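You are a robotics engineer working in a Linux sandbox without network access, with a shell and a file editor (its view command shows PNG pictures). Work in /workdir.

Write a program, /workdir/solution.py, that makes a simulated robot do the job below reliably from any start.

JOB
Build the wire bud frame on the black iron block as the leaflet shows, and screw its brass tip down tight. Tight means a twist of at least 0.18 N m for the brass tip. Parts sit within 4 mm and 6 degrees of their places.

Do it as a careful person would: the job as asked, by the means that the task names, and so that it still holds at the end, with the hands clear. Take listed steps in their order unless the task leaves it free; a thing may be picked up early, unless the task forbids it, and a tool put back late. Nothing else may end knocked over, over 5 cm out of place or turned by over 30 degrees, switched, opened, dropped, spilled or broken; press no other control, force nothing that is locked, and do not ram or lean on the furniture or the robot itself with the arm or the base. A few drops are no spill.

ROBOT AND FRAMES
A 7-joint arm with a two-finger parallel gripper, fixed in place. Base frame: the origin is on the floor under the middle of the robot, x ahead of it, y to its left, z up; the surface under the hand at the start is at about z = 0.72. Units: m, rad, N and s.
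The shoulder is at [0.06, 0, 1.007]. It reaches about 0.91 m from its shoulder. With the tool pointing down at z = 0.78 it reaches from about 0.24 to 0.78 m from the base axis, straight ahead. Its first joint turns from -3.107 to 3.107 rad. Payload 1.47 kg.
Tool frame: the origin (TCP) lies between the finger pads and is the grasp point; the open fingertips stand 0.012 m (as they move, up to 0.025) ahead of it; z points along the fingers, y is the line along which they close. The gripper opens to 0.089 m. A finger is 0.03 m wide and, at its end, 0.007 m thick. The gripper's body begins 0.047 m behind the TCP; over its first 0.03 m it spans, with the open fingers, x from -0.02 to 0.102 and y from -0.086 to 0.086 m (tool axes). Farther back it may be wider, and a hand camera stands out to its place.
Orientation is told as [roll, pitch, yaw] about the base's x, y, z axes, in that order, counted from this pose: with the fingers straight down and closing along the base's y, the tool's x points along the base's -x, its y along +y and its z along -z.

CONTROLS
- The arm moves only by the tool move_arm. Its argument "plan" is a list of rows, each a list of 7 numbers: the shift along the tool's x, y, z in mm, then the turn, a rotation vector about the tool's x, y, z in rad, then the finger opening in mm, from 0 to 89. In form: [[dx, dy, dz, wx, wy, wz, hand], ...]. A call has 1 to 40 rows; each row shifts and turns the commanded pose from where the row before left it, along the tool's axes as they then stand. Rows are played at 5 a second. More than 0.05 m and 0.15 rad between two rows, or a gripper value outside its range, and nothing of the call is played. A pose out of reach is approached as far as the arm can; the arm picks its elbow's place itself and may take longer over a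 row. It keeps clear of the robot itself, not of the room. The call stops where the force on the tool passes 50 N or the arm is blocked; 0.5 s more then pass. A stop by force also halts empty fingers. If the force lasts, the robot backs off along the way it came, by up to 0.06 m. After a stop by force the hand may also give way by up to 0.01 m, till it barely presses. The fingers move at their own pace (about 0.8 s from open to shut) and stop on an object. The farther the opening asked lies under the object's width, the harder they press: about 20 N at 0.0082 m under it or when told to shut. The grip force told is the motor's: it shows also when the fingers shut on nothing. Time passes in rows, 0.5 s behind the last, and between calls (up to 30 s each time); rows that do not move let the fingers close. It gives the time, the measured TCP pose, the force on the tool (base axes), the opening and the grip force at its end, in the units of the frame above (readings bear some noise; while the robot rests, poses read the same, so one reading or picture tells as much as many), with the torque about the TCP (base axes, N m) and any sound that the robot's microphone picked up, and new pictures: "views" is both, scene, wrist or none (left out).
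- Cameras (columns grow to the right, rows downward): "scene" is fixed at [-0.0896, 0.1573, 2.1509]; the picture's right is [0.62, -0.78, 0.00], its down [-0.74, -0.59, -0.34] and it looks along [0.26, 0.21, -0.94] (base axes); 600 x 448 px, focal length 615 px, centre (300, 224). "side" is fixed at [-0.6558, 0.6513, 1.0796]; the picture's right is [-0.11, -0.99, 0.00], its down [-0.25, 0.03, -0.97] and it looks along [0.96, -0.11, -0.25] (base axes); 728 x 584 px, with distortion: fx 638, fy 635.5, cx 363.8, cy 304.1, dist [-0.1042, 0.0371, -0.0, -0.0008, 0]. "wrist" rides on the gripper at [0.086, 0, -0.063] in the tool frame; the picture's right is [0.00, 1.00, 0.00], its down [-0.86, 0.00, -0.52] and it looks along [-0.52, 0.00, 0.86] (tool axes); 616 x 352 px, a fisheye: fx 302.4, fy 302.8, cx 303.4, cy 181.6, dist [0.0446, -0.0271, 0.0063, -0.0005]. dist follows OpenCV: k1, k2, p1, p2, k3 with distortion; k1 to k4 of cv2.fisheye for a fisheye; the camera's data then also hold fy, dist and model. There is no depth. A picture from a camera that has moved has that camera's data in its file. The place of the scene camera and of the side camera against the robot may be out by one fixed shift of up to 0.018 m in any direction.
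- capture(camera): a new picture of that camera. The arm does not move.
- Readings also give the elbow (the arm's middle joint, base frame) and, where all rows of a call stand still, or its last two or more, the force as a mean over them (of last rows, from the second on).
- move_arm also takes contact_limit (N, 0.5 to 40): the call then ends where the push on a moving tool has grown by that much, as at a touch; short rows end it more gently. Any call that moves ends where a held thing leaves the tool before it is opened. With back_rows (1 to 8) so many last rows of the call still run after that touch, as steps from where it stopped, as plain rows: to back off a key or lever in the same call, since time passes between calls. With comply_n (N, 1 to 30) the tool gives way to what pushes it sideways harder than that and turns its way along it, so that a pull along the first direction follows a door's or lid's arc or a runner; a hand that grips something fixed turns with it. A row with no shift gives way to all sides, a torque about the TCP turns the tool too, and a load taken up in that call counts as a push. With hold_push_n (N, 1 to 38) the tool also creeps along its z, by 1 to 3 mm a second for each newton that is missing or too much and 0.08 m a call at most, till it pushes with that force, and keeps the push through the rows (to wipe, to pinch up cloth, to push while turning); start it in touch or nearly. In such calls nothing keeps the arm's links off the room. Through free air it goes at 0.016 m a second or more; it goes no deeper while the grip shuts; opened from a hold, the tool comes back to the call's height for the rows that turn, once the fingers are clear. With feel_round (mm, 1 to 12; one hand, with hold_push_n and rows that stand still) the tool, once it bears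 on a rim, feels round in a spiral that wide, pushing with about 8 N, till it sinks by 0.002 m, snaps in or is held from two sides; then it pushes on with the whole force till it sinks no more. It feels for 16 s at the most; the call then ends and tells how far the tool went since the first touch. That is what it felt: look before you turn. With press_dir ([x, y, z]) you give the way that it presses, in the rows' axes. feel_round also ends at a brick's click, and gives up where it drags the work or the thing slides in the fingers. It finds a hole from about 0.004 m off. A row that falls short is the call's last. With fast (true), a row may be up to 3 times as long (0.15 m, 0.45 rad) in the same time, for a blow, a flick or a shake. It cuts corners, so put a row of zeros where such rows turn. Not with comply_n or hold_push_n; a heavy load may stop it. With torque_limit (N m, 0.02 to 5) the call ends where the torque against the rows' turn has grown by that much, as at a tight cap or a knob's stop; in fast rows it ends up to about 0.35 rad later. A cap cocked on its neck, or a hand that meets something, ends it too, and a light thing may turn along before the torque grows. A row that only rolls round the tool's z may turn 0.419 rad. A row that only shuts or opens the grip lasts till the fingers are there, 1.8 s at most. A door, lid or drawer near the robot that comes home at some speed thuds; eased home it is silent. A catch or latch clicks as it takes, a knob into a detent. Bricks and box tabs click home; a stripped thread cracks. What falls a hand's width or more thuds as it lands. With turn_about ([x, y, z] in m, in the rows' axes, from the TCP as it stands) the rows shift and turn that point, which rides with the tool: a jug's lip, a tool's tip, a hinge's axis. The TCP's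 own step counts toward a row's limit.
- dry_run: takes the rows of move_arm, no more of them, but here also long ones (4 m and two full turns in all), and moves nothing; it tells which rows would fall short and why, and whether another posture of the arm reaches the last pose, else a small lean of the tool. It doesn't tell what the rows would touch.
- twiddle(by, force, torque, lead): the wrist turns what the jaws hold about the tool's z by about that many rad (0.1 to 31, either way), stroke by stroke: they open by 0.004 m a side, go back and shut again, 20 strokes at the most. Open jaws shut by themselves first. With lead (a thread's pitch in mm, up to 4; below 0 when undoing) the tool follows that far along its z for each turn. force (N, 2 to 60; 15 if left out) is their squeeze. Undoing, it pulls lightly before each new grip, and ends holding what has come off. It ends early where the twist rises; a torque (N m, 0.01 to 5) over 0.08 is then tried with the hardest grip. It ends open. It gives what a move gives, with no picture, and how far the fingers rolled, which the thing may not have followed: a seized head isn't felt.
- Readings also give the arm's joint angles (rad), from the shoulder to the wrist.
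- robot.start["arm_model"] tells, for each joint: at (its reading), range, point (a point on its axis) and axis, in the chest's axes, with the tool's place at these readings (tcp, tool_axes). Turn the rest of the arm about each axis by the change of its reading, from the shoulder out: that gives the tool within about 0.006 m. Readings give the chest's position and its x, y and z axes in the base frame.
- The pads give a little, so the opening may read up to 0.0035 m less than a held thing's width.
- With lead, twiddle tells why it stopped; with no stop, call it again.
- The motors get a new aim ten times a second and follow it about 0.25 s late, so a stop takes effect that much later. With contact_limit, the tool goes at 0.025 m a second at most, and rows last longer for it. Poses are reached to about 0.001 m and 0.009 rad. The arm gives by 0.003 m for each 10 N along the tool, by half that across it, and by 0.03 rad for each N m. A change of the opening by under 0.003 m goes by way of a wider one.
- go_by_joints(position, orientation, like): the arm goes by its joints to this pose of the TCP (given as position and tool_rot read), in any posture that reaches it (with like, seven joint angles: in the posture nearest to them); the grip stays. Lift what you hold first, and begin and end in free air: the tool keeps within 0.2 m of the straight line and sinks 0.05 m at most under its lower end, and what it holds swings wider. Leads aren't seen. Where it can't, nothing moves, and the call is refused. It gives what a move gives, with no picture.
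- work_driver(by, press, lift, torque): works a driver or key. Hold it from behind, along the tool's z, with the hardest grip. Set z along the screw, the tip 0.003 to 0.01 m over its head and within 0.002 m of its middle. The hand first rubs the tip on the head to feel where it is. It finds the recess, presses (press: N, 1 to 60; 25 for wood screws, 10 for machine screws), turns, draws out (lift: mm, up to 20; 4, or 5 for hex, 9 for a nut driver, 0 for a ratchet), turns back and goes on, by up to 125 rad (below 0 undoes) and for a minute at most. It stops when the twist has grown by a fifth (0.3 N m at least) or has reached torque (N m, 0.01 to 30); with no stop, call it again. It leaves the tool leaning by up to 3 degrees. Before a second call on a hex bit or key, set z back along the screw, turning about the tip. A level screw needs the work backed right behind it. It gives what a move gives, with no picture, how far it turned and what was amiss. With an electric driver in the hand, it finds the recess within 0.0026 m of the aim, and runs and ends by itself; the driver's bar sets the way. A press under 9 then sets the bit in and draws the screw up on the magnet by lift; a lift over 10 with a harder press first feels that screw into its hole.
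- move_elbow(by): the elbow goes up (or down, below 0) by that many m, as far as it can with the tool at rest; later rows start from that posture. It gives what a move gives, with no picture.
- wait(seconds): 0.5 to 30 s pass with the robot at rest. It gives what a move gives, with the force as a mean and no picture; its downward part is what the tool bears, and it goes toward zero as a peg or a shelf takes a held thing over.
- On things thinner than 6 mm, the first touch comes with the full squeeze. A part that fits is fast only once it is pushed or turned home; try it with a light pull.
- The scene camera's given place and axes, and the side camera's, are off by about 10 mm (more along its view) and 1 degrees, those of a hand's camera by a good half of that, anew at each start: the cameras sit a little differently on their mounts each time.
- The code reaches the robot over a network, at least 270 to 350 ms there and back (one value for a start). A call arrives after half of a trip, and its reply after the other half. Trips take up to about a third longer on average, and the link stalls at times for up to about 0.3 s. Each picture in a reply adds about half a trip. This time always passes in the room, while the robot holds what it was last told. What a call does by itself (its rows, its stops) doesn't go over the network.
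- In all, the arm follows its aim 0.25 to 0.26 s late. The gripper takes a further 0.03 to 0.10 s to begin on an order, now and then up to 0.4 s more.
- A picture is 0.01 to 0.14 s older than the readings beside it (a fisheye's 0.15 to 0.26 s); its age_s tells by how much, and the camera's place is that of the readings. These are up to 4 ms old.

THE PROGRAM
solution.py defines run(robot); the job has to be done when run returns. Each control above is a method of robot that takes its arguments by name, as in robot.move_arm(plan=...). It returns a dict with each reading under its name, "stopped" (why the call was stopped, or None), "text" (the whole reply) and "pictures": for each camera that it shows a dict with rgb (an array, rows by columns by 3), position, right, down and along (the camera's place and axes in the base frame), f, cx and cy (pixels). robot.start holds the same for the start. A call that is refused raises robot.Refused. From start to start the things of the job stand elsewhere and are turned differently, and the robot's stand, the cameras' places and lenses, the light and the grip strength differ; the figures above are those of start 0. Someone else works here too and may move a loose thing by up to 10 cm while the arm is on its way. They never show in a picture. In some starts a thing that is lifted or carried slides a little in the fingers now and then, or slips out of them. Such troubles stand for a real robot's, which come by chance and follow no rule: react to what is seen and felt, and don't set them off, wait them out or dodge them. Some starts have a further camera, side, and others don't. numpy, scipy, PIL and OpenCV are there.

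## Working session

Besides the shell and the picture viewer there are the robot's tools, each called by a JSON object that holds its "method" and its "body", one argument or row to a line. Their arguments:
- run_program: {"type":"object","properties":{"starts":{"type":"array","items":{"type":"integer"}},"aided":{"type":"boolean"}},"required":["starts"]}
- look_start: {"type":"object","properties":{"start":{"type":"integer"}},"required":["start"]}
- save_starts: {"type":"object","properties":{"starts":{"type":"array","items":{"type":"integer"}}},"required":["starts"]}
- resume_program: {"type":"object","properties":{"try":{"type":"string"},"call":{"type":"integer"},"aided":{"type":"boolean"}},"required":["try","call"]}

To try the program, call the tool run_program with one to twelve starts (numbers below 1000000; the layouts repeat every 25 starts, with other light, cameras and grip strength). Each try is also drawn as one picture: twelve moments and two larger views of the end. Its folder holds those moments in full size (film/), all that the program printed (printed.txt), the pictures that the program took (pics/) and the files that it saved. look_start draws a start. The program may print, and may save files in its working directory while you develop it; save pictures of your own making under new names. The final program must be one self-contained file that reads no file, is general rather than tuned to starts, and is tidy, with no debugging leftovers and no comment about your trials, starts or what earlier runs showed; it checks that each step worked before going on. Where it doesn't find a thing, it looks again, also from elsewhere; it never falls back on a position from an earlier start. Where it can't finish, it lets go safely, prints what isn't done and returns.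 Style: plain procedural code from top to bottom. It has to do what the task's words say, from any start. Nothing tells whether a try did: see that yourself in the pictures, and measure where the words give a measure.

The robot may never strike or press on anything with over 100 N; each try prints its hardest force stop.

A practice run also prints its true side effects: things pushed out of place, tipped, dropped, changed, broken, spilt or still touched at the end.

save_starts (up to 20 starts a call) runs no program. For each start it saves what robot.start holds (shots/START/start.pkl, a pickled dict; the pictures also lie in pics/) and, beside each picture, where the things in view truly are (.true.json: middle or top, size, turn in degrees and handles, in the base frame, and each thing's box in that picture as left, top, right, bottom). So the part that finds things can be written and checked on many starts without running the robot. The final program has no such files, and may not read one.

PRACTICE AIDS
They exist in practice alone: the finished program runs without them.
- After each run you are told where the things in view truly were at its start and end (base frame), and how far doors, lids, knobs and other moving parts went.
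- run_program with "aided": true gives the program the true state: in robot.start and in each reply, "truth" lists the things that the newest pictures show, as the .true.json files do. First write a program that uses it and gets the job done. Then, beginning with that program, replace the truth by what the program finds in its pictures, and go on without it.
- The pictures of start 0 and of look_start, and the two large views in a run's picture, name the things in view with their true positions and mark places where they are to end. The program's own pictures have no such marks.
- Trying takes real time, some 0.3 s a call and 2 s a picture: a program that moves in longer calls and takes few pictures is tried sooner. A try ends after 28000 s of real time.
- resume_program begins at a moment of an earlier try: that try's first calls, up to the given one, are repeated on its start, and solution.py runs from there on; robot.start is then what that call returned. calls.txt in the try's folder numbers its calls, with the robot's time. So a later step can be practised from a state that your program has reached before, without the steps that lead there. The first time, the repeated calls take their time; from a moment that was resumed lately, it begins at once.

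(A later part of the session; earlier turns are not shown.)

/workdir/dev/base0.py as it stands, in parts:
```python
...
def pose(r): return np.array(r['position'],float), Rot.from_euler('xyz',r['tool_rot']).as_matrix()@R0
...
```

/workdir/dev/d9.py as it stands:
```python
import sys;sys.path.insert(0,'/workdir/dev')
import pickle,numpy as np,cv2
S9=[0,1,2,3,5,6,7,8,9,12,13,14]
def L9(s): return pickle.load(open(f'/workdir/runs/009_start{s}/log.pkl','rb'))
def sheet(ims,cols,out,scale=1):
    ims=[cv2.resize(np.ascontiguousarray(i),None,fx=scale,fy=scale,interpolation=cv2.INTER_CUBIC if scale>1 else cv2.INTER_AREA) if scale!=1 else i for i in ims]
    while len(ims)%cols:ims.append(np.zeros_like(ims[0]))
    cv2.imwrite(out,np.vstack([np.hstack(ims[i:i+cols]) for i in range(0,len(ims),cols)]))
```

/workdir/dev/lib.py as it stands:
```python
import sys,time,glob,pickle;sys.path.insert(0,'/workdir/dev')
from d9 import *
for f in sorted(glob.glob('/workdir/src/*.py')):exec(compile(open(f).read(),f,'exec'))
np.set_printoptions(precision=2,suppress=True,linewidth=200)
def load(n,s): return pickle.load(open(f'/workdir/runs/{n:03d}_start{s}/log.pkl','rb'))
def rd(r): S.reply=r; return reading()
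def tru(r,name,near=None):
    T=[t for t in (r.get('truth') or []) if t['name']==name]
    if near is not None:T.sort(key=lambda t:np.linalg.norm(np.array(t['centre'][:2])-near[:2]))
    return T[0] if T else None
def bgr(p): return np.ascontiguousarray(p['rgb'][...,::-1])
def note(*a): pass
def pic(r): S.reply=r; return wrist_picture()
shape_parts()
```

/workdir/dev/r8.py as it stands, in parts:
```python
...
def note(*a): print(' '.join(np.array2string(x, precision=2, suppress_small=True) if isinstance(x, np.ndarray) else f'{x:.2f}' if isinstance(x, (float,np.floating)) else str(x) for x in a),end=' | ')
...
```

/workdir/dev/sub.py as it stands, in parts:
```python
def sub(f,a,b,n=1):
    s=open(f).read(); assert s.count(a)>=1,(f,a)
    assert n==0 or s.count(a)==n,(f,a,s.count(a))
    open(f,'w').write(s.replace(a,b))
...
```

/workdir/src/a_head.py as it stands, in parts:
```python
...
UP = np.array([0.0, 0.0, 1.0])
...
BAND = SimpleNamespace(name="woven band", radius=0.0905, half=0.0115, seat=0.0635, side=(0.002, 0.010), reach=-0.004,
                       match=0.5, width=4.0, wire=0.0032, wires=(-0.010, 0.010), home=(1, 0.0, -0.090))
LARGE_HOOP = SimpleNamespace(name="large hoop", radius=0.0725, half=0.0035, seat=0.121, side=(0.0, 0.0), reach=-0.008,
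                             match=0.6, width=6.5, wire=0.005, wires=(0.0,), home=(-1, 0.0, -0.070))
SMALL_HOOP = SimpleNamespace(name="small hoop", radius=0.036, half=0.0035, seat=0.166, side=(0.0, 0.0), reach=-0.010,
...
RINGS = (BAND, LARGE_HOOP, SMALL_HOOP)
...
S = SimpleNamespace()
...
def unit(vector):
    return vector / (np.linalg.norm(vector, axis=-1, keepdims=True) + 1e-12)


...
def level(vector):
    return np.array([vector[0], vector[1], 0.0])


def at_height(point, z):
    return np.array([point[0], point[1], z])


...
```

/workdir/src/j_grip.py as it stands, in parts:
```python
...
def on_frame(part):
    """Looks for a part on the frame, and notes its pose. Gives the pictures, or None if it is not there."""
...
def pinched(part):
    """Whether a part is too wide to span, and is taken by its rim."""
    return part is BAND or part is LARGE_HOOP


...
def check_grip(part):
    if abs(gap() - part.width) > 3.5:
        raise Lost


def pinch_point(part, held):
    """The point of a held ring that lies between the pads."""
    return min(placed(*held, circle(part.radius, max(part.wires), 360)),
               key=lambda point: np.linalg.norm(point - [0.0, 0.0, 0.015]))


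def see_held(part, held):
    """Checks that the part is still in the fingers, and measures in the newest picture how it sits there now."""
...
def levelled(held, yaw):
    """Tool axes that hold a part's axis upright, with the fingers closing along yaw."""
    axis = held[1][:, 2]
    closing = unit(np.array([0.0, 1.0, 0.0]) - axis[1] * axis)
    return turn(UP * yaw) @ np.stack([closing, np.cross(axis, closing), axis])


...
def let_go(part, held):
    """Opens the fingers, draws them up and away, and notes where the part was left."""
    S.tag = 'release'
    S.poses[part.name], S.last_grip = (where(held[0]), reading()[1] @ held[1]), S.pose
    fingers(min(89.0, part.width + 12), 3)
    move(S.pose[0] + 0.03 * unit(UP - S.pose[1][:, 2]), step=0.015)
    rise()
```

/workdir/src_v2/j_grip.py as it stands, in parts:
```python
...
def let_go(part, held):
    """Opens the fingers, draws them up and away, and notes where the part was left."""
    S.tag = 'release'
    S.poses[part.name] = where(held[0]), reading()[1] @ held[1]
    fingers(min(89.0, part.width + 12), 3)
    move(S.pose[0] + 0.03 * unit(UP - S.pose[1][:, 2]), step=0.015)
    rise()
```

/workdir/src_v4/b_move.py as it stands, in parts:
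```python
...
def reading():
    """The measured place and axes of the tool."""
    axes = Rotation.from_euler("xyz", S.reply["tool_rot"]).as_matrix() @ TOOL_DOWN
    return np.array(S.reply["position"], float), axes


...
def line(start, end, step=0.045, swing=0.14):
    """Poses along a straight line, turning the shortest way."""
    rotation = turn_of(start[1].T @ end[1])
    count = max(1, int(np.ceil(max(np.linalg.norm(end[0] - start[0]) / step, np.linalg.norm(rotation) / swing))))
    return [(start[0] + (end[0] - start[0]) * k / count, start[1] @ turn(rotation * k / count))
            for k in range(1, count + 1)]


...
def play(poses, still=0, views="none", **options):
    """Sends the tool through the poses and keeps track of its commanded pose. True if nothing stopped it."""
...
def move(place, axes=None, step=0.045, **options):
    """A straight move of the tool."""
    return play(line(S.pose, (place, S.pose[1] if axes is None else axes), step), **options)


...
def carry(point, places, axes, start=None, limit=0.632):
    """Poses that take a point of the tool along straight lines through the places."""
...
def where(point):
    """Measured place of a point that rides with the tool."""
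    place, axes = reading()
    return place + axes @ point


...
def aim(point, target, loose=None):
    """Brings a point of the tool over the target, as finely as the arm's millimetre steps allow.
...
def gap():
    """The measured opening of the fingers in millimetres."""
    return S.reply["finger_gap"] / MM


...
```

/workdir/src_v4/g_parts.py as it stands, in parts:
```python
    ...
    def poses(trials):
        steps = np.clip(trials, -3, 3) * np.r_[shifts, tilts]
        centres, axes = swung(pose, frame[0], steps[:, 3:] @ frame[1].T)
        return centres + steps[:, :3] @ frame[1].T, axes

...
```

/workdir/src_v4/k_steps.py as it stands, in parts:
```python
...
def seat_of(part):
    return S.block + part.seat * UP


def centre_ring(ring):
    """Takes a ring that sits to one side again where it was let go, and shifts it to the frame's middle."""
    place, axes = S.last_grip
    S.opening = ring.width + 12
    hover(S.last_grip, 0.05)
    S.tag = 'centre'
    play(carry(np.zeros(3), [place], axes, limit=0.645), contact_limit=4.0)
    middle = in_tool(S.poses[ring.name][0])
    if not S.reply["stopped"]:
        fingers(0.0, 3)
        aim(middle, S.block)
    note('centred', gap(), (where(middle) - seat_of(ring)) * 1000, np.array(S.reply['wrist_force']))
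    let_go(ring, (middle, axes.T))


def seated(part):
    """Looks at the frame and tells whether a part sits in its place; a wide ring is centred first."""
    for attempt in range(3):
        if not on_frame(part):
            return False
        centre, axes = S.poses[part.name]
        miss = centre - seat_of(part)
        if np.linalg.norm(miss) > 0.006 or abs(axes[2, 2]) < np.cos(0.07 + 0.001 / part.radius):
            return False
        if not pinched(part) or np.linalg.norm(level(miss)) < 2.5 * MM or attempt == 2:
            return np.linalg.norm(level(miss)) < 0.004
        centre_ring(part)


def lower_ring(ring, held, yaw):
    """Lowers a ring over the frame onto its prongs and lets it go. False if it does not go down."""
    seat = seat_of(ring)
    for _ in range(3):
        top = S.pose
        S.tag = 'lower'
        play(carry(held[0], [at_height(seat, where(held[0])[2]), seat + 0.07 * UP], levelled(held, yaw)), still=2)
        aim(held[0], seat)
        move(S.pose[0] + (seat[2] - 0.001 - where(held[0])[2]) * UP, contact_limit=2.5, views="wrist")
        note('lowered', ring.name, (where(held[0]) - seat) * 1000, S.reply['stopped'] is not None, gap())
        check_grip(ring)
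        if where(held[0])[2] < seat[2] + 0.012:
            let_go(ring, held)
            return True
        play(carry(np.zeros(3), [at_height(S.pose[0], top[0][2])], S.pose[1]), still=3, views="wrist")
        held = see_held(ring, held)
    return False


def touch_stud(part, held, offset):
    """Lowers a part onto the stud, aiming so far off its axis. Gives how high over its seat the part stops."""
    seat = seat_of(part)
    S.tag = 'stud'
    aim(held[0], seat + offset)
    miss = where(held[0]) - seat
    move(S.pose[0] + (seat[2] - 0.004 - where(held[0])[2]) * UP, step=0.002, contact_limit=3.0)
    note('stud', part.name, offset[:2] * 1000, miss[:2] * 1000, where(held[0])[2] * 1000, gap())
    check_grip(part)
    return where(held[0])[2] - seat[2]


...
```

```bash
cd /workdir && cat dev/w1.py dev/w2.py; python3 dev/w1.py 034; grep -l -E "LOST|MISSED|UNFIN|centred" runs/034_*/notes.txt; grep -E "LOST|MISSED|UNFIN|centred" runs/034_*/notes.txt | cut -c1-220; ls runs/034_start200
```

```text
exec(open('dev/lib.py').read())
import os
n=int(sys.argv[1])
for d in sorted(glob.glob(f'runs/{n:03d}_start*')):
    s=int(d.split('start')[1]); L=load(n,s)
    R=[r for r in L if r.get('truth')]
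    if not R: continue
    T=None
    for r in R[::-1]:
        if sum(t['name']=='wire rib' for t in r['truth'])==8 and tru(r,'iron block'): T=r;break
    if T is None: continue
    b=tru(T,'iron block'); c=np.array(b['centre'])
    if s==119: print(b, tru(T,'wire rib'))
    out=[]
    for t in T['truth']:
        if t['name']=='wire rib':
            v=np.array(t['centre'])-c; a=np.radians(b['yaw'])
            k=np.round((np.arctan2(v[1],v[0])-a)/(np.pi/4)); w=a+k*np.pi/4
            out.append(f"{v@heading(w)*1000-55:.1f}/{v@heading(w+np.pi/2)*1000:.1f}/{t['tilt']:.0f}")
    print(s,' '.join(out),'|',' '.join(f"{np.linalg.norm((np.array(t['centre'])-c)[:2])*1000:.1f}" for t in T['truth'] if t['name'] in ('woven wire band','large twisted hoop','small twisted hoop','crown cup')))
exec(open('dev/lib.py').read())
names={'woven wire band':BAND,'large twisted hoop':LARGE_HOOP,'small twisted hoop':SMALL_HOOP}
rows={k:[] for k in names}
for n in map(int,sys.argv[1:]):
  for d in sorted(glob.glob(f'runs/{n:03d}_start*')):
    s=int(d.split('start')[1]); L=load(n,s)
    for i,r in enumerate(L):
        if r['tag']=='lower' and r.get('truth') and r['call'][1].get('contact_limit'):
            b=tru(r,'iron block')
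            if not b: continue
            c=r['state']['block']; place,axes=rd(r)
            T=[t for t in r['truth'] if t['name'] in names and np.linalg.norm(np.array(t['centre'][:2])-c[:2])<.02]
            if not T: continue
            t=max(T,key=lambda t:t['centre'][2]); nm=t['name']
            u=unit(level(place-c)) if nm!='small twisted hoop' else unit(level(axes[:,0])); v=np.cross(UP,u)
            f=lambda t:(np.array(t['centre'])-at_height(c,c[2]+names[nm].seat))@np.stack([u,v,UP],1)*1000
            after=[tru(q,nm) for q in L[i+1:] if tru(q,nm)]
            if after: rows[nm].append(np.r_[n,s,f(t),t['tilt'],f(after[0])[:2],f(after[-1])[:2]])
np.set_printoptions(precision=1)
for k,v in rows.items():
    v=np.array(v); print(k); print(v[:,1:]); print(v.mean(0)[2:])
runs/034_start201/notes.txt
runs/034_start202/notes.txt
runs/034_start203/notes.txt
runs/034_start206/notes.txt
runs/034_start207/notes.txt
runs/034_start208/notes.txt
runs/034_start209/notes.txt
runs/034_start210/notes.txt
runs/034_start211/notes.txt
runs/034_start201/notes.txt:[212|529] centred 7.200 [-0.19 -0.05 -0.63] [-1.1  0.   1.7]
runs/034_start201/notes.txt:[293|752] LOST brass tip stopped in row 14: the held thing left the tool; the command [0.3621, 0.5193, 1.0362]
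runs/034_start202/notes.txt:[171|465] centred 3.400 [-0.26  0.48 -0.51] [-0.6  0.9  3.1]
runs/034_start202/notes.txt:[184|494] centred 3.500 [-0.43  0.16 -0.11] [-0.8 -0.1  0.7]
runs/034_start203/notes.txt:[174|456] centred 3.900 [ 1.16 -0.08  2.42] [-2.4 -0.1  2.2]
runs/034_start206/notes.txt:[181|499] centred 7.000 [ 0.47  0.51 -0.69] [-0.9 -0.8  0.1]
runs/034_start206/notes.txt:[192|525] centred 7.000 [ 0.37  0.13 -1.05] [ 0.9 -0.2  1. ]
runs/034_start207/notes.txt:[184|465] centred 3.500 [ 0.02  0.01 -0.47] [-0.5 -0.5 -0.8]
runs/034_start207/notes.txt:[221|556] centred 6.300 [-0.29  0.23  0.35] [-1.3 -0.2 -0.3]
runs/034_start208/notes.txt:[190|523] centred 6.800 [0.1  0.18 1.39] [-0.2  0.1  0.2]
runs/034_start209/notes.txt:[198|524] centred 6.400 [0.81 0.05 0.18] [ 0.  -0.2 -0.8]
runs/034_start210/notes.txt:[180|483] centred 6.800 [ 0.24 -0.15 -0.9 ] [-0.3  0.4  2.3]
runs/034_start211/notes.txt:[169|440] centred 4.400 [-0.58  0.16 -0.02] [ 0.1 -1.1  1.2]
runs/034_start211/notes.txt:[185|472] centred 4.500 [-0.68 -0.26  0.34] [-0.4 -0.1 -0.6]
runs/034_start211/notes.txt:[221|561] centred 7.400 [-0.02  0.33 -0.82] [0.5 0.  2.3]
runs/034_start211/notes.txt:[232|588] centred 7.300 [-0.37  0.5   1.55] [-0.6  0.3 -0.4]
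calls.txt
film
film.png
log.pkl
notes.txt
pics
printed.txt
solution.py
```

View /workdir/runs/034_start201/film.png

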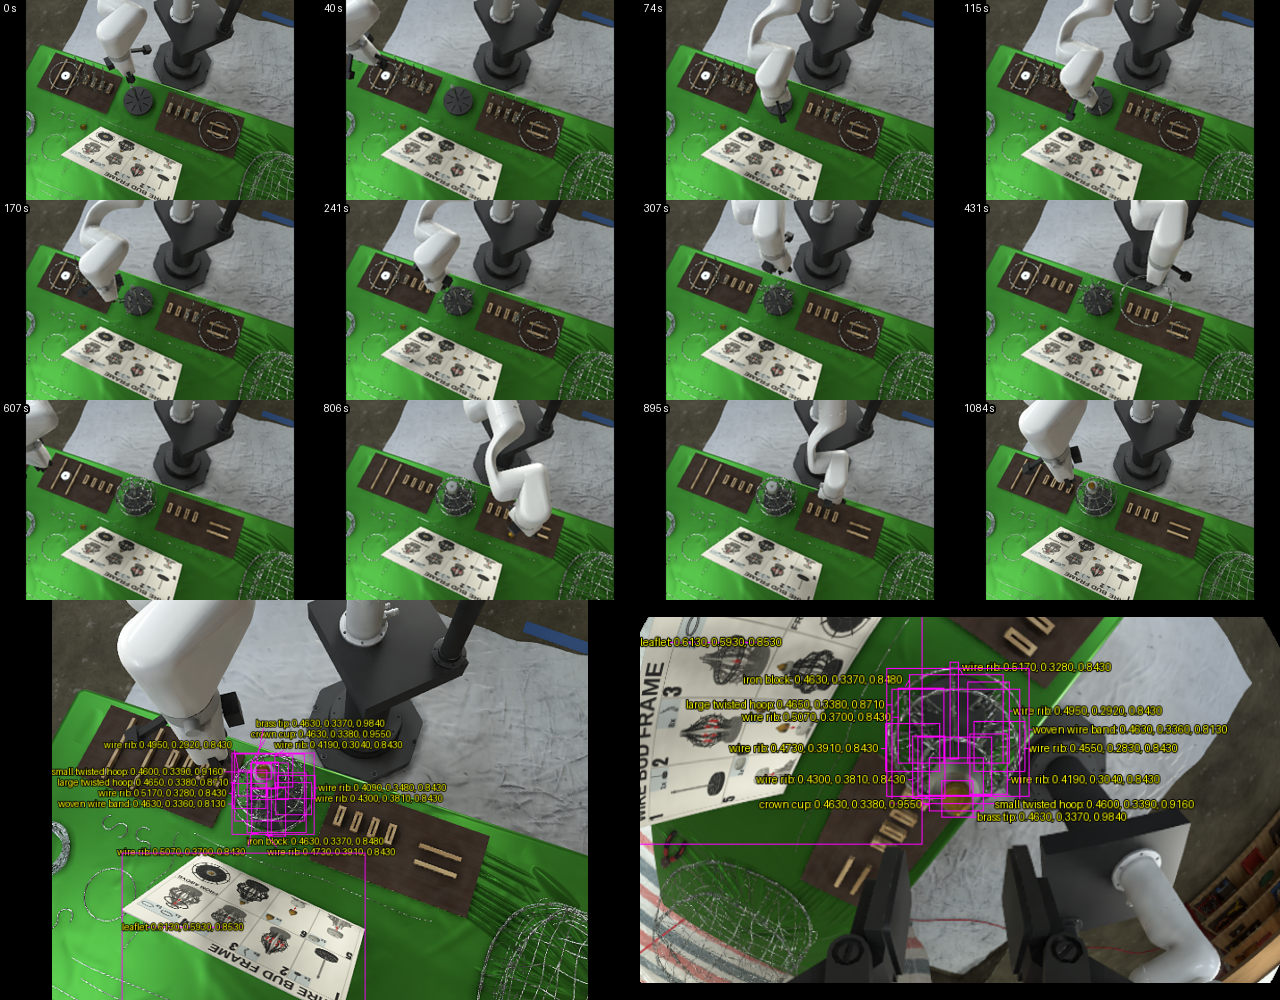

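```bash
cd /workdir && ls runs | sed 's/_start.*//' | sort | uniq -c | tail -14; python3 dev/w1.py 029; python3 dev/w2.py 29 | tail -14; grep -E "onframe small|lowered small" runs/034_*/notes.txt | sed 's/runs.034_start//; s/.notes.txt//' | cut -c1-120
```

```text
      1 021
      3 022
      8 023
      2 024
     10 025
      8 026
      2 027
      2 028
     10 029
      8 030
      3 031
      3 032
      8 033
     12 034
117 0.2/0.1/0 0.1/-0.1/0 0.4/-2.8/1 -0.0/1.9/1 0.2/-3.1/2 0.2/0.1/0 -0.1/2.9/1 -0.4/-0.7/1 | 2.0 3.2 2.0 1.4
118 -0.5/-2.3/1 -0.5/2.2/1 0.2/0.8/0 -0.2/-0.6/1 0.4/0.1/0 0.2/0.8/0 0.7/-2.7/2 0.2/0.8/0 | 1.4 1.4 1.4 1.0
{'name': 'iron block', 'centre': [0.666, 0.063, 0.848], 'size': [0.14, 0.14, 0.257], 'yaw': -97.0, 'tilt': 0, 'foot_top_z': [0.72, 0.977]} {'name': 'wire rib', 'centre': [0.709, 0.097, 0.843], 'size': [0.087, 0.003, 0.234], 'yaw': 38.0, 'tilt': 0, 'foot_top_z': [0.726, 0.96]}
119 -0.2/0.3/0 0.3/0.7/0 -0.0/-1.1/0 -0.2/-3.3/1 -0.5/-0.4/0 -0.2/0.3/0 -1.2/-3.5/2 -0.6/-1.9/1 | 2.0 3.2 2.8 1.0
120 -0.3/0.2/0 0.2/0.2/0 -0.3/0.2/0 -0.0/-2.8/2 0.2/0.2/0 -0.5/-1.2/1 0.2/0.2/0 -0.2/1.6/0 | 1.0 0.0 2.2 1.0
121 71.0/41.0/2 113.0/41.0/2 155.0/41.0/2 197.0/41.0/2 101.0/-44.0/2 143.0/-43.0/2 185.0/-43.0/2 227.0/-42.0/2 | 371.5 399.4 371.5 180.8
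122 0.1/1.9/0 -0.1/2.9/1 0.9/-0.2/0 0.1/-2.1/1 -1.0/0.9/0 -0.6/1.2/0 -1.0/-0.1/0 0.1/1.9/1 | 3.6 3.0 2.2 0.0
123 0.1/0.8/0 0.2/1.0/0 0.3/-2.1/1 0.3/-0.4/0 -0.4/0.3/0 -0.1/2.8/2 0.3/-0.4/0 0.1/-0.2/0 | 2.8 3.2 1.4 1.0
124 -0.0/0.0/0 0.2/0.0/0 0.0/0.0/0 -0.6/-2.1/1 0.2/-0.0/0 0.0/1.0/0 0.2/-0.0/0 0.0/3.0/1 | 0.0 2.2 1.0 1.0
126 0.3/2.7/2 -0.6/0.0/0 0.3/2.7/1 0.2/-0.6/0 -0.0/0.8/0 0.6/0.7/0 -0.2/2.2/1 -0.3/-0.4/0 | 2.0 2.2 1.0 1.0
127 0.3/-0.7/0 0.4/-1.1/0 0.3/-0.7/0 0.1/-3.9/2 -0.2/-0.3/0 -0.5/0.4/0 -0.0/1.1/1 -0.4/1.4/1 | 1.0 3.2 1.0 1.0
 [126.    1.3   1.9   1.3   1.    1.3   1.9   1.3   1.9]
 [127.   -3.    0.7   0.3   0.   -3.    0.7  -3.    0.7]]
[ 1.9 -0.3  1.   0.7  1.4  0.1  1.6  0.2]
small twisted hoop
[[117.    0.9   1.4   0.1   0.   -0.    1.8  -0.    1.8]
 [118.   -1.    1.8  15.9  29.   -0.    1.5  -0.    1.5]
 [119.   -1.6   2.2   1.1   0.   -1.6   2.2  -1.6   2.2]
 [120.   -1.3   1.8   0.9   0.   -1.3   1.8  -1.3   1.8]
 [122.   -0.4   1.4   1.6   0.   -0.8   0.4  -0.4   1.4]
 [123.   -0.4   0.6   0.7   1.   -0.4   0.6  -0.4   0.6]
 [124.   -0.   -0.2   0.2   0.   -1.   -0.6  -1.   -0.6]
 [126.    1.1   0.8   4.3   7.    0.2   1.1   0.2   1.1]
 [127.    0.9   0.1   2.3   0.   -0.    0.6  -0.    0.6]]
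[-0.2  1.1  3.   4.1 -0.6  1.  -0.5  1.1]
200:[201|530] lowered small hoop [-0.37  0.05 -1.56] False 76.500
200:[206|541] onframe small hoop 0.725 [ 0.34 -2.24  0.82] 1.850
201:[236|591] lowered small hoop [-2.49  3.11  0.56] False 77.100
201:[241|602] onframe small hoop 0.656 [-2.01  2.11  0.16] 1.279
202:[231|620] lowered small hoop [1.11 1.89 1.98] False 76.800
202:[236|631] onframe small hoop 0.686 [1.51 1.8  1.63] 0.505
203:[220|578] lowered small hoop [ 0.06 -0.29 -0.8 ] False 77.800
203:[225|589] onframe small hoop 0.639 [ 1.26 -2.36 -1.69] 0.421
204:[197|527] lowered small hoop [-0.98 -0.35 -0.37] True 77.500
204:[202|538] onframe small hoop 0.635 [-1.99 -2.91 -2.7 ] 1.222
205:[189|532] lowered small hoop [-0.79  0.3  -0.51] False 77.200
205:[194|544] onframe small hoop 0.609 [-0.67  0.28  1.98] 2.239
206:[214|587] lowered small hoop [-0.01 -0.34  2.36] True 76.900
206:[219|598] onframe small hoop 0.702 [-0.15 -1.84 -0.36] 0.739
207:[243|617] lowered small hoop [-1.45 -0.58 -0.36] False 77.400
207:[248|629] onframe small hoop 0.643 [-2.6  -0.71  1.94] 0.563
208:[216|588] lowered small hoop [0.22 1.24 0.24] True 76.800
208:[221|601] onframe small hoop 0.714 [-0.    1.27  1.65] 2.011
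209:[221|587] lowered small hoop [ 0.53 -0.44  1.25] False 77.400
209:[226|598] onframe small hoop 0.722 [ 1.11 -1.13  1.67] 0.822
210:[202|545] lowered small hoop [ 0.26 -0.02 -1.66] False 77.700
210:[207|556] onframe small hoop 0.670 [1.59 0.4  3.33] 1.442
211:[253|648] lowered small hoop [0.72 0.01 0.15] False 76.900
211:[258|660] onframe small hoop 0.666 [ 0.24 -0.66  2.05] 1.843
```

```bash
cd /workdir && cat dev/lib.py; python3 - <<'E'
exec(open('dev/lib.py').read())
np.set_printoptions(precision=1,suppress=True,linewidth=200)
for s,a,b in ((201,229,239),(202,225,233),(204,191,199)):
    L=load(34,s)
    for i in range(a,b):
        r=L[i]; pl=np.array(r['call'][1].get('plan',[[0]*7]))
        print(s,i,r['tag'],r['stack'][:2],len(pl),pl.sum(0)[:3],(np.array(r['position'])-r['state']['block'])*1000,np.degrees(r['tool_rot']),np.array(r['wrist_force']),str(r['stopped'])[:30], r['state']['opening'])
E
```

```text
import sys,time,glob,pickle;sys.path.insert(0,'/workdir/dev')
from d9 import *
for f in sorted(glob.glob('/workdir/src/*.py')):exec(compile(open(f).read(),f,'exec'))
np.set_printoptions(precision=2,suppress=True,linewidth=200)
def load(n,s): return pickle.load(open(f'/workdir/runs/{n:03d}_start{s}/log.pkl','rb'))
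def rd(r): S.reply=r; return reading()
def tru(r,name,near=None):
    T=[t for t in (r.get('truth') or []) if t['name']==name]
    if near is not None:T.sort(key=lambda t:np.linalg.norm(np.array(t['centre'][:2])-near[:2]))
    return T[0] if T else None
def bgr(p): return np.ascontiguousarray(p['rgb'][...,::-1])
def note(*a): pass
def pic(r): S.reply=r; return wrist_picture()
shape_parts()
201 229 bring ['play', 'bring'] 9 [-166.   102.5  -70.4] [ -0.6  -3.  267.2] [  0.   28.5 -76.5] [0.7 0.1 0. ] None 65.0
201 230 lower ['play', 'lower_ring'] 4 [-7.6  0.5 19.1] [ -1.1   0.4 245.9] [  0.1  28.5 -76.5] [-0.6  0.4  0. ] None 65.0
201 231 lower ['play', 'move'] 2 [-0.9 -0.2 -0.5] [ -2.4   1.  245.8] [  0.1  28.5 -76.5] [ 0.1 -0.2  0. ] None 65.0
201 232 lower ['play', 'move'] 2 [-2.1  1.5 -1.2] [ -0.2  -1.2 245.5] [  0.   28.5 -76.5] [ 0.3 -0.1 -0.8] None 65.0
201 233 lower ['play', 'move'] 2 [0.9 0.2 0.5] [  0.1  -0.2 245.3] [  0.   28.5 -76.5] [ 0.   0.9 -0.2] None 65.0
201 234 lower ['play', 'move'] 2 [ 0.2 -1.   0.1] [ -1.    0.2 245.3] [  0.1  28.5 -76.5] [-0.4  0.5 -0.5] None 65.0
201 235 lower ['play', 'move'] 2 [-33.2   0.   61. ] [ -3.2   2.6 177.4] [  0.1  28.5 -76.5] [ 0.3 -0.1  1. ] None 65.0
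201 236 release ['play', 'fingers'] 3 [0. 0. 0.] [ -3.2   2.6 177.4] [  0.1  28.5 -76.5] [-1.   0.8 -0.6] None 89.0
201 237 release ['play', 'move'] 2 [  7.4  -0.  -29.1] [ -1.6  -5.1 206. ] [  0.1  28.5 -76.5] [ 0.  -0.8  1.7] None 89.0
201 238 release ['play', 'rise'] 2 [ 29.4  -0.  -54. ] [ -0.2  -5.4 266.2] [  0.   28.5 -76.6] [-0.5  0.3  0.5] None 89.0
202 225 lower ['play', 'lower_ring'] 4 [-7.  -1.7 13.2] [ -2.1  -0.  248.4] [  -0.2   28.5 -151.4] [-0.5  0.8  0.4] None 65.0
202 226 lower ['play', 'move'] 2 [2.  0.1 1.1] [ -0.5   1.3 248.4] [  -0.2   28.5 -151.4] [ 0.   1.1 -0.6] None 65.0
202 227 lower ['play', 'move'] 2 [0.3 1.4 0.2] [ -0.6   1.2 248.4] [  -0.2   28.5 -151.4] [-0.4 -0.8 -0.6] None 65.0
202 228 lower ['play', 'move'] 2 [0.3 1.4 0.2] [  0.8  -0.3 248.2] [  -0.2   28.5 -151.4] [ 0.4  0.5 -0.5] None 65.0
202 229 lower ['play', 'move'] 2 [-0.3 -1.4 -0.2] [ -0.    0.7 248.3] [  -0.2   28.5 -151.4] [ 0.6  1.1 -0.7] None 65.0
202 230 lower ['play', 'move'] 2 [-34.5   0.   63.3] [  1.2   2.5 179.2] [  -0.2   28.5 -151.4] [-0.5 -0.6 -0.3] None 65.0
202 231 release ['play', 'fingers'] 3 [0. 0. 0.] [  1.2   2.5 179.5] [  -0.2   28.5 -151.4] [ 0.4 -0.8 -0.1] None 89.0
202 232 release ['play', 'move'] 2 [  7.4   0.  -29.1] [ -6.3  -1.2 207.2] [  -0.1   28.6 -151.4] [0.2 0.8 0.9] None 89.0
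204 191 lower ['play', 'lower_ring'] 4 [-11.5  -0.9  21.1] [ -0.   -0.6 247.8] [  -0.1   28.8 -112.4] [ 0.4 -0.1 -0.3] None 65.0
204 192 lower ['play', 'move'] 2 [-1.1 -0.5 -0.6] [ -0.6  -2.  248. ] [  -0.1   28.8 -112.5] [-0.2  0.  -0.7] None 65.0
204 193 lower ['play', 'move'] 2 [ 0.8 -0.4  0.4] [ -1.6  -1.2 248. ] [  -0.1   28.8 -112.4] [ 0.  -0.5  0. ] None 65.0
204 194 lower ['play', 'move'] 2 [0.3 0.9 0.2] [ -0.1  -0.9 247.9] [  -0.1   28.8 -112.4] [ 0.5 -0.4 -0.5] None 65.0
204 195 lower ['play', 'move'] 2 [-0.3 -0.9 -0.2] [ -1.   -0.4 247.9] [  -0.1   28.8 -112.4] [ 0.7 -0.2  0.2] None 65.0
204 196 lower ['play', 'move'] 2 [-33.8   0.   61.4] [ -1.9  -1.5 178.4] [  -0.1   28.8 -112.5] [0.3 0.  0.9] stopped in row 2: the force on 65.0
204 197 release ['play', 'fingers'] 3 [0. 0. 0.] [ -1.3  -0.7 178.3] [  -0.1   28.8 -112.5] [-0.4 -0.9  0.3] None 89.0
204 198 release ['play', 'move'] 2 [  7.5  -0.  -29.1] [ -4.9  -7.8 206.8] [  -0.1   28.7 -112.5] [ 0.3  0.1 -0.4] None 89.0
```

```bash
cd /workdir && for s in 202 206 211 207 209; do grep -E "onframe (woven|large)|centred|lowered (woven|large)" runs/034_start$s/notes.txt | sed "s/^/$s /" | cut -c1-110; done
```

```text
202 [154|425] lowered woven band [ 0.61  0.93 24.41] True 3.700
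202 [160|438] lowered woven band [-2.39  2.62  0.62] True 3.700
202 [165|450] onframe woven band 0.523 [-1.31  2.28 -0.4 ] 1.149
202 [171|465] centred 3.400 [-0.26  0.48 -0.51] [-0.6  0.9  3.1]
202 [176|476] onframe woven band 0.530 [ 1.85 -2.6   0.44] 0.381
202 [184|494] centred 3.500 [-0.43  0.16 -0.11] [-0.8 -0.1  0.7]
202 [189|505] onframe woven band 0.531 [ 0.7  -2.18 -0.82] 1.536
202 [206|553] lowered large hoop [ 1.74 -0.23 -1.72] False 6.800
202 [211|568] onframe large hoop 0.674 [ 0.83 -0.64  0.78] 2.321
206 [148|415] lowered woven band [0.39 0.06 3.58] True 3.700
206 [153|427] onframe woven band 0.508 [ 0.53 -0.63 -0.65] 1.172
206 [170|473] lowered large hoop [-0.97  0.91 -1.75] False 7.500
206 [175|487] onframe large hoop 0.685 [-2.73 -1.39 -0.99] 1.531
206 [181|499] centred 7.000 [ 0.47  0.51 -0.69] [-0.9 -0.8  0.1]
206 [186|513] onframe large hoop 0.695 [-0.85 -3.04 -1.35] 2.157
206 [192|525] centred 7.000 [ 0.37  0.13 -1.05] [ 0.9 -0.2  1. ]
206 [197|539] onframe large hoop 0.677 [ 0.32 -1.24 -0.08] 1.259
211 [156|412] lowered woven band [-0.2  -1.37 -0.16] False 4.400
211 [161|423] onframe woven band 0.567 [-1.9  -1.9  -0.22] 1.076
211 [169|440] centred 4.400 [-0.58  0.16 -0.02] [ 0.1 -1.1  1.2]
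211 [174|452] onframe woven band 0.575 [-1.4   2.13  0.45] 0.586
211 [185|472] centred 4.500 [-0.68 -0.26  0.34] [-0.4 -0.1 -0.6]
211 [190|484] onframe woven band 0.565 [ 0.68 -0.87  0.94] 0.657
211 [209|533] lowered large hoop [ 1.22 -0.92 -2.32] False 6.600
211 [214|548] onframe large hoop 0.685 [-0.37 -3.51 -0.7 ] 1.292
211 [221|561] centred 7.400 [-0.02  0.33 -0.82] [0.5 0.  2.3]
211 [226|576] onframe large hoop 0.658 [-2.37 -1.2   1.05] 1.417
211 [232|588] centred 7.300 [-0.37  0.5   1.55] [-0.6  0.3 -0.4]
211 [237|603] onframe large hoop 0.685 [0.47 3.13 1.48] 2.892
207 [172|435] lowered woven band [-0.12 -0.11  0.79] True 3.200
207 [177|447] onframe woven band 0.456 [-2.23 -1.4  -0.49] 1.274
207 [184|465] centred 3.500 [ 0.02  0.01 -0.47] [-0.5 -0.5 -0.8]
207 [189|476] onframe woven band 0.431 [-0.33  0.7  -0.01] 0.815
207 [209|530] lowered large hoop [-0.84  0.33 -1.5 ] False 6.300
207 [214|544] onframe large hoop 0.647 [-2.7  -0.74 -0.05] 0.103
207 [221|556] centred 6.300 [-0.29  0.23  0.35] [-1.3 -0.2 -0.3]
207 [226|570] onframe large hoop 0.663 [0.97 0.95 0.61] 1.885
209 [161|433] lowered woven band [ 0.64 -0.59  0.63] True 4.000
209 [166|445] onframe woven band 0.525 [-1.41 -1.07  0.83] 0.214
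209 [184|493] lowered large hoop [ 0.93 -0.15 -1.31] False 6.700
209 [189|508] onframe large hoop 0.663 [-1.42 -2.28 -0.26] 1.726
209 [198|524] centred 6.400 [0.81 0.05 0.18] [ 0.  -0.2 -0.8]
209 [203|539] onframe large hoop 0.680 [-0.99  0.39 -0.07] 0.931
```

```bash
cd /workdir && cat > dev/w11.py <<'E'
exec(open('dev/lib.py').read())
np.set_printoptions(precision=1,suppress=True,linewidth=200)
for d in sorted(glob.glob(f'runs/{int(sys.argv[1]):03d}_start*')):
    s=int(d.split('start')[1]); L=load(int(sys.argv[1]),s)
    for ring in RINGS:
        out=[]
        for i,r in enumerate(L):
            if r['tag']=='release' and r['stack'][1]=='fingers' and ring.name in r['state']['poses'] and ('lower_ring' in r['stack'] or 'centre_ring' in r['stack']):
                st=r['state']; c=st['block']
                if abs(st['poses'][ring.name][0][2]-c[2]-ring.seat)>0.015 or np.linalg.norm(level(st['poses'][ring.name][0]-c))>0.02 or abs(r['state']['opening']-min(89,ring.width+12))>0.1: continue
                place,axes=rd(L[i-1]); u=unit(level(axes[:,1])); u*=np.sign(u@(place-c)) if pinched(ring) else 1; v=np.cross(UP,u); M=np.stack([u,v],1)
                j=next(k for k in range(i,len(L)) if L[k]['tag']=='check'); j=next(k for k in range(j,len(L)) if L[k]['tag']!='check')
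                seen=L[j]['state']['poses'].get(ring.name)
                z=(0.0 if seen is None else 0)
                rim=place+axes[:,2]*((c[2]+ring.seat+max(ring.wires)-place[2])/axes[2,2])
                out.append(f"{'C' if 'centre_ring' in r['stack'] else 'L'} rim {((rim-c)@M-[ring.radius*pinched(ring),0])*1000} thought {(st['poses'][ring.name][0]-c)@M*1000} next-seen {None if seen is None else (seen[0]-c)@M*1000}")
        if len(out)>1: print(s,ring.name,*out,sep='\n   ')
E
python3 dev/w11.py 34
```

```text
201
   large hoop
   L rim [ 0.6 -0.7] thought [ 1.1 -0.7] next-seen [ 3.4 -1.4]
   C rim [-4.   3.6] thought [ 0.1 -0.1] next-seen [0. 0.]
202
   woven band
   L rim [ 1.5 -3. ] thought [ 3.  -1.9] next-seen [ 1.9 -1.8]
   C rim [-3.3  1.2] thought [ 0.4 -0.4] next-seen [-2.5  2. ]
   C rim [-1.9  0.8] thought [ 0.5 -0. ] next-seen [0. 0.]
203
   woven band
   L rim [ 2.  -0.7] thought [1.3 0.2] next-seen [2.9 0.5]
   C rim [-2.8 -0.1] thought [-1.1  0.5] next-seen [0. 0.]
206
   large hoop
   L rim [2.6 0. ] thought [ 0.3 -1.3] next-seen [ 3.  -0.4]
   C rim [-0.   2.6] thought [-0.7 -0.1] next-seen [2.5 2. ]
   C rim [-1.9  1. ] thought [-0.4  0.1] next-seen [0. 0.]
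207
   woven band
   L rim [0.9 1.9] thought [0.  0.2] next-seen [1.3 2.3]
   C rim [-0.1 -0.9] thought [-0. -0.] next-seen [0. 0.]
207
   large hoop
   L rim [ 0.4 -0.5] thought [ 0.7 -0.6] next-seen [ 2.8 -0. ]
   C rim [-2.2 -0.9] thought [ 0.2 -0.3] next-seen [0. 0.]
208
   large hoop
   L rim [2.1 0.4] thought [ 2.  -0.7] next-seen [ 3.5 -0.2]
   C rim [-3.2  4.7] thought [-0.2  0. ] next-seen [0. 0.]
209
   large hoop
   L rim [0.5 0.1] thought [-0.7  0.6] next-seen [2.3 1.3]
   C rim [-2.5 -1.2] thought [-0.7  0.3] next-seen [0. 0.]
210
   large hoop
   L rim [-0.4  2.8] thought [0.  0.6] next-seen [1.7 2.9]
   C rim [-2.8 -0.5] thought [-0.2  0.2] next-seen [0. 0.]
211
   woven band
   L rim [2.  1.4] thought [0.9 1.1] next-seen [2.6 0.7]
   C rim [-0.3 -2.7] thought [ 0.4 -0.4] next-seen [ 0.2 -2.5]
   C rim [-1.   1.5] thought [ 0.7 -0.1] next-seen [0. 0.]
211
   large hoop
   L rim [0.7 2.4] thought [-0.6  1.4] next-seen [2.1 2.9]
   C rim [ 0.3 -3.1] thought [-0.2 -0.3] next-seen [ 2.7 -0.1]
   C rim [-3.8 -1.9] thought [ 0.1 -0.6] next-seen [0. 0.]
```

```bash
cd /workdir && python3 - <<'E'
exec(open('dev/sub.py').read())
import re
s=open('src/k_steps.py').read()
a=s.index('def centre_ring'); b=s.index('def touch_stud')
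s=s[:a]+'''def seated(part):
    """Looks at the frame and tells whether a part sits in its place."""
    if not on_frame(part):
        return False
    centre, axes = S.poses[part.name]
    miss = centre - seat_of(part)
    return (np.linalg.norm(level(miss)) < 0.0045 and abs(miss[2]) < 0.006
            and abs(axes[2, 2]) > np.cos(0.07 + 0.001 / part.radius))


def lined_up(ring, held):
    """The middle of a held ring. Pads that pinch its rim squarely turn it until that lies on their closing line."""
    middle, axis = held[0], held[1][:, 2]
    if not pinched(ring) or abs(axis[0]) > 0.15:
        return middle
    inward = np.sign(middle[1]) * unit(np.array([0.0, 1.0, 0.0]) - axis[1] * axis)
    return pinch_point(ring, held) * [0, 0, 1] + ring.pinch_radius * inward - max(ring.wires) * axis


def lower_ring(ring, held, yaw):
    """Lowers a ring over the frame onto its prongs, centres it there and lets it go. False if it does not go down."""
    seat = seat_of(ring)
    for _ in range(3):
        top, middle = S.pose[0][2], lined_up(ring, held)
        S.tag = 'lower'
        play(carry(middle, [at_height(seat, where(middle)[2]), seat + 0.07 * UP], levelled(held, yaw)), still=2)
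        aim(middle, seat)
        move(S.pose[0] + (seat[2] - 0.001 - where(middle)[2]) * UP, contact_limit=2.5, views="wrist")
        note('lowered', ring.name, (where(middle) - seat) * 1000, S.reply['stopped'] is not None, gap(), (middle - held[0]) * 1000)
        check_grip(ring)
        if where(middle)[2] < seat[2] + 0.012:
            aim(middle, seat)
            note('centred', (where(middle) - seat) * 1000, np.array(S.reply['wrist_force']))
            let_go(ring, held)
            return True
        play(carry(np.zeros(3), [at_height(S.pose[0], top)], S.pose[1]), still=3, views="wrist")
        held = see_held(ring, held)
    return False


'''+s[b:]
open('src/k_steps.py','w').write(s)
sub('src/j_grip.py',"S.poses[part.name], S.last_grip = (where(held[0]), reading()[1] @ held[1]), S.pose","S.poses[part.name] = where(held[0]), reading()[1] @ held[1]")
sub('src/a_head.py',"""match=0.5, width=4.0, wire=0.0032, wires=(-0.010, 0.010), home=(1, 0.0, -0.090))""","""match=0.5, width=4.0, wire=0.0032, wires=(-0.010, 0.010), home=(1, 0.0, -0.090),
                       pinch_radius=0.0899)""")
sub('src/a_head.py',"""match=0.6, width=6.5, wire=0.005, wires=(0.0,), home=(-1, 0.0, -0.070))""","""match=0.6, width=6.5, wire=0.005, wires=(0.0,), home=(-1, 0.0, -0.070), pinch_radius=0.0707)""")
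E
grep -n "last_grip" src/*.py; cat src/i_room.py; grep -E "onframe" runs/034_*/notes.txt | awk '{print $3,$4,$5,$NF}' | sort | awk '{k=$1" "$2; if(!(k in lo)||$3<lo[k])lo[k]=$3; if($4>t[k])t[k]=$4} END{for(k in lo)print k,lo[k],t[k]}'
```

```text
# ---------------------------------------------------------------- what is in the way

def table_yaw():
    return (S.boards[1][1] + S.boards[-1][1]) / 2


def on_table(outward, leftward):
    """The point of the table that lies so far from the block, away from the robot and to the left."""
    return at_height(S.block + outward * heading(table_yaw()) + leftward * heading(table_yaw() + np.pi / 2),
                     table_height())


def ground(points, margin=0.0):
    """The height of the table, the boards, the block or the leaflet within margin of each point."""
    heights = BLOCK_HEIGHT * (np.linalg.norm((points - S.block)[..., :2], axis=-1) < BLOCK_RADIUS + margin)
    for side, (centre, yaw) in S.boards.items():
        outward, inward = (points - centre) @ heading(yaw), (points - centre) @ heading(yaw - side * np.pi / 2)
        boxes = ([((0, 0), BOARD_HALF, BOARD_HEIGHT)] + [(*rail, RAIL_HEIGHT) for rail in RAILS[side]]
                 + [(holder, HOLDER_HALF, HOLDER_HEIGHT) for holder in HOLDERS])
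        for middle, half, height in boxes:
            beyond = np.maximum(np.abs(outward - middle[0]) - half[0], np.abs(inward - middle[1]) - half[1])
            heights = np.maximum(heights, height * (beyond < margin))
    edge, yaw = S.leaflet
    behind, aside = (points - edge) @ heading(yaw) + margin, (points - edge) @ heading(yaw + np.pi / 2)
    under = (np.abs(aside) < LEAFLET_HALF + margin) & (behind < LEAFLET_DEPTH + 2 * margin)
    return table_height() + np.maximum(heights, under * np.minimum(behind * LEAFLET_SLOPE, LEAFLET_HEIGHT))


def standing(stand):
    """The pose of a rib that stands upright in a slot or a holder."""
    axes = turn(UP * stand.yaw)
    return stand.foot - axes @ RIB_FOOT, axes


def obstacles(but, stands=None):
    """Points on the rod, on the standing ribs and on all parts but one."""
    rod = S.block + np.linspace(0, ROD_HEIGHT, 30)[:, None, None] * UP + circle(0.004, 0.0, 3)
    ribs = [placed(*standing(stand), RIB.points) for stand in (S.slots + S.holders if stands is None else stands)
            if stand.filled]
    parts = [placed(*S.poses[part.name], part.points) for part in PARTS if part is not but and part.name in S.poses]
    return np.vstack([*rod, *ribs, *parts])


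def fingertip(opening):
    """How far the fingers' ends stand ahead of the TCP; they swing on links 55 mm long."""
    return (55 * np.sqrt(1 - ((opening - 18) / 110) ** 2) - 30.5) * MM


def hand_boxes(openings):
    """For each opening, boxes round one half of the hand: four on the finger, knuckle, body, camera, wrist."""
    side, end = openings / 2, fingertip(openings) / MM
    boxes = [(-15, side, end - 17, 15, side + 7, end), (-15, side, end - 42, 15, side + 13, end - 17),
             (-15, side, end - 58, 15, side + 20, end - 42), (-15, side, -47, 15, side + 34, end - 58),
             (-13, 0, -90, 13, np.maximum(52, side + 42), -47), (-22, 0, -90, 22, 40, -47),
             (22, 0, -100, 110, 20, -54), (-45, 0, -290, 45, 50, -90)]
    return np.stack([np.stack(np.broadcast_arrays(side, *box)[1:], -1) for box in boxes], 1) * MM


def box_points(boxes):
    """Points on each of the hand's boxes and on its mirror image."""
    parts = np.stack(np.meshgrid(np.linspace(0, 1, 5), (0, 1), (0, 1)), -1).reshape(-1, 3)
    points = boxes[..., None, :3] * (1 - parts) + boxes[..., None, 3:] * parts
    return np.concatenate([points, points * [1, -1, 1]], -2)


def crowding(room, wanted):
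    """The cost of having less room than is wanted; from BLOCKED on there is none."""
    return 3 * (1 - room / wanted).clip(0, 1) ** 2 + (room < 0) * (BLOCKED - 2000 * room)


def cost_of_points(points, places, axes, openings):
    """For each tool pose, the cost of the hand's and the forearm's nearness to some points."""
    local = (points - places[:, None]) @ axes
    local[..., 1] = np.abs(local[..., 1])
    costs = np.zeros(len(places))
    for box, wanted in zip(hand_boxes(openings).swapaxes(0, 1), HAND_ROOM):
        beyond = np.maximum(box[:, None, :3] - local, local - box[:, None, 3:])
        room = np.maximum(np.maximum(beyond[..., 0], beyond[..., 1]), beyond[..., 2]).min(1)
        costs += crowding(room - 1.5 * MM, wanted)
    return costs + crowding(cKDTree(points).query(forearm(places, axes))[0].min(1) - FOREARM_RADIUS, 0.02)


def cost_of_ground(places, axes, openings):
    """For each tool pose, the cost of the hand's and the forearm's nearness to the ground."""
    costs = np.zeros(len(places))
    for box, wanted in zip(box_points(hand_boxes(openings)).swapaxes(0, 1), HAND_ROOM):
        points = placed(places, axes, box)
        room = [(points[..., 2] - ground(points, margin)).min(1) for margin in (0.2 * wanted, wanted)]
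        costs += crowding(np.minimum(room[0], room[1].clip(0.3 * wanted)), wanted)
    arm = forearm(places, axes)
    return costs + crowding((arm[..., 2] - ground(arm, 0.04)).min(1) - FOREARM_RADIUS, 0.02)


def forearm(places, axes):
    """Points along the forearm for each tool pose, with the elbow up."""
    arm = places - SHOULDER
    across = unit(arm - axes[..., 2] * (arm * axes[..., 2]).sum(-1, keepdims=True))
    wrist = arm - 0.247 * axes[..., 2] - 0.076 * across
    reach = np.linalg.norm(wrist, axis=-1, keepdims=True)
    rise = np.arccos(np.clip((reach ** 2 + 0.351 ** 2 - 0.298 ** 2) / (2 * 0.351 * reach), -1, 1))
    upward = unit(UP - wrist * wrist[:, 2:] / reach ** 2)
    toward_elbow = np.sin(rise) * upward - np.cos(rise) * wrist / reach
    return SHOULDER + wrist[:, None] + np.linspace(0, 0.3, 7)[:, None] * toward_elbow[:, None]


def cost_of_posture(places, axes):
    """For each tool pose, the cost of a stretched arm, a twisted wrist and a long turn to get there."""
    costs = crowding(0.647 - stretch(places, axes), 0.012)
    for index, pose in enumerate(zip(places, axes)):
        lean, roll = lean_and_roll(*pose)
        inward = lean @ heading(bearing(pose[0]) + np.pi / 2)
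        costs[index] += (0.3 * abs(roll) + 5 * max(0.0, abs(roll) - 2.4) + 30 * max(0.0, inward - 0.5)
                         + 0.5 * np.linalg.norm(turn_of(S.pose[1].T @ pose[1])))
    return costs


def hindrance(places, axes, opening, points, heights=(0.03, 0.07, 0.14)):
    """For each tool pose, the cost of coming down to it from these heights, past the ground and the points."""
    points = points[np.linalg.norm(level(places.mean(0)) - points * [1, 1, 0], axis=1) < 0.5]
    stages = [(places, axes)]
    for height in heights:
        stages.append(map(np.array, zip(*(within_reach(*pose, 0.645) for pose in zip(places + height * UP, axes)))))
    openings = np.broadcast_to(opening, len(places))
    costs = [cost_of_ground(*stage, openings) + cost_of_points(points, *stage, openings) for stage in map(tuple, stages)]
    return np.max(costs, 0) + cost_of_posture(places, axes)


def cheapest(costs, further):
    """The lowest total cost among some choices, and its index; further gives the rest of the cost for some indices."""
    best, order = (np.inf, 0), np.argsort(costs)
    for batch in np.split(order, np.arange(60, len(order), 60))[:25]:
        if costs[batch[0]] >= best[0]:
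            break
        totals = costs[batch] + further(batch)
        best = min(best, (totals.min(), batch[totals.argmin()]))
    return best
brass tip 0.640 5.826
small hoop 0.609 2.239
woven band 0.431 1.536
large hoop 0.647 2.892
```

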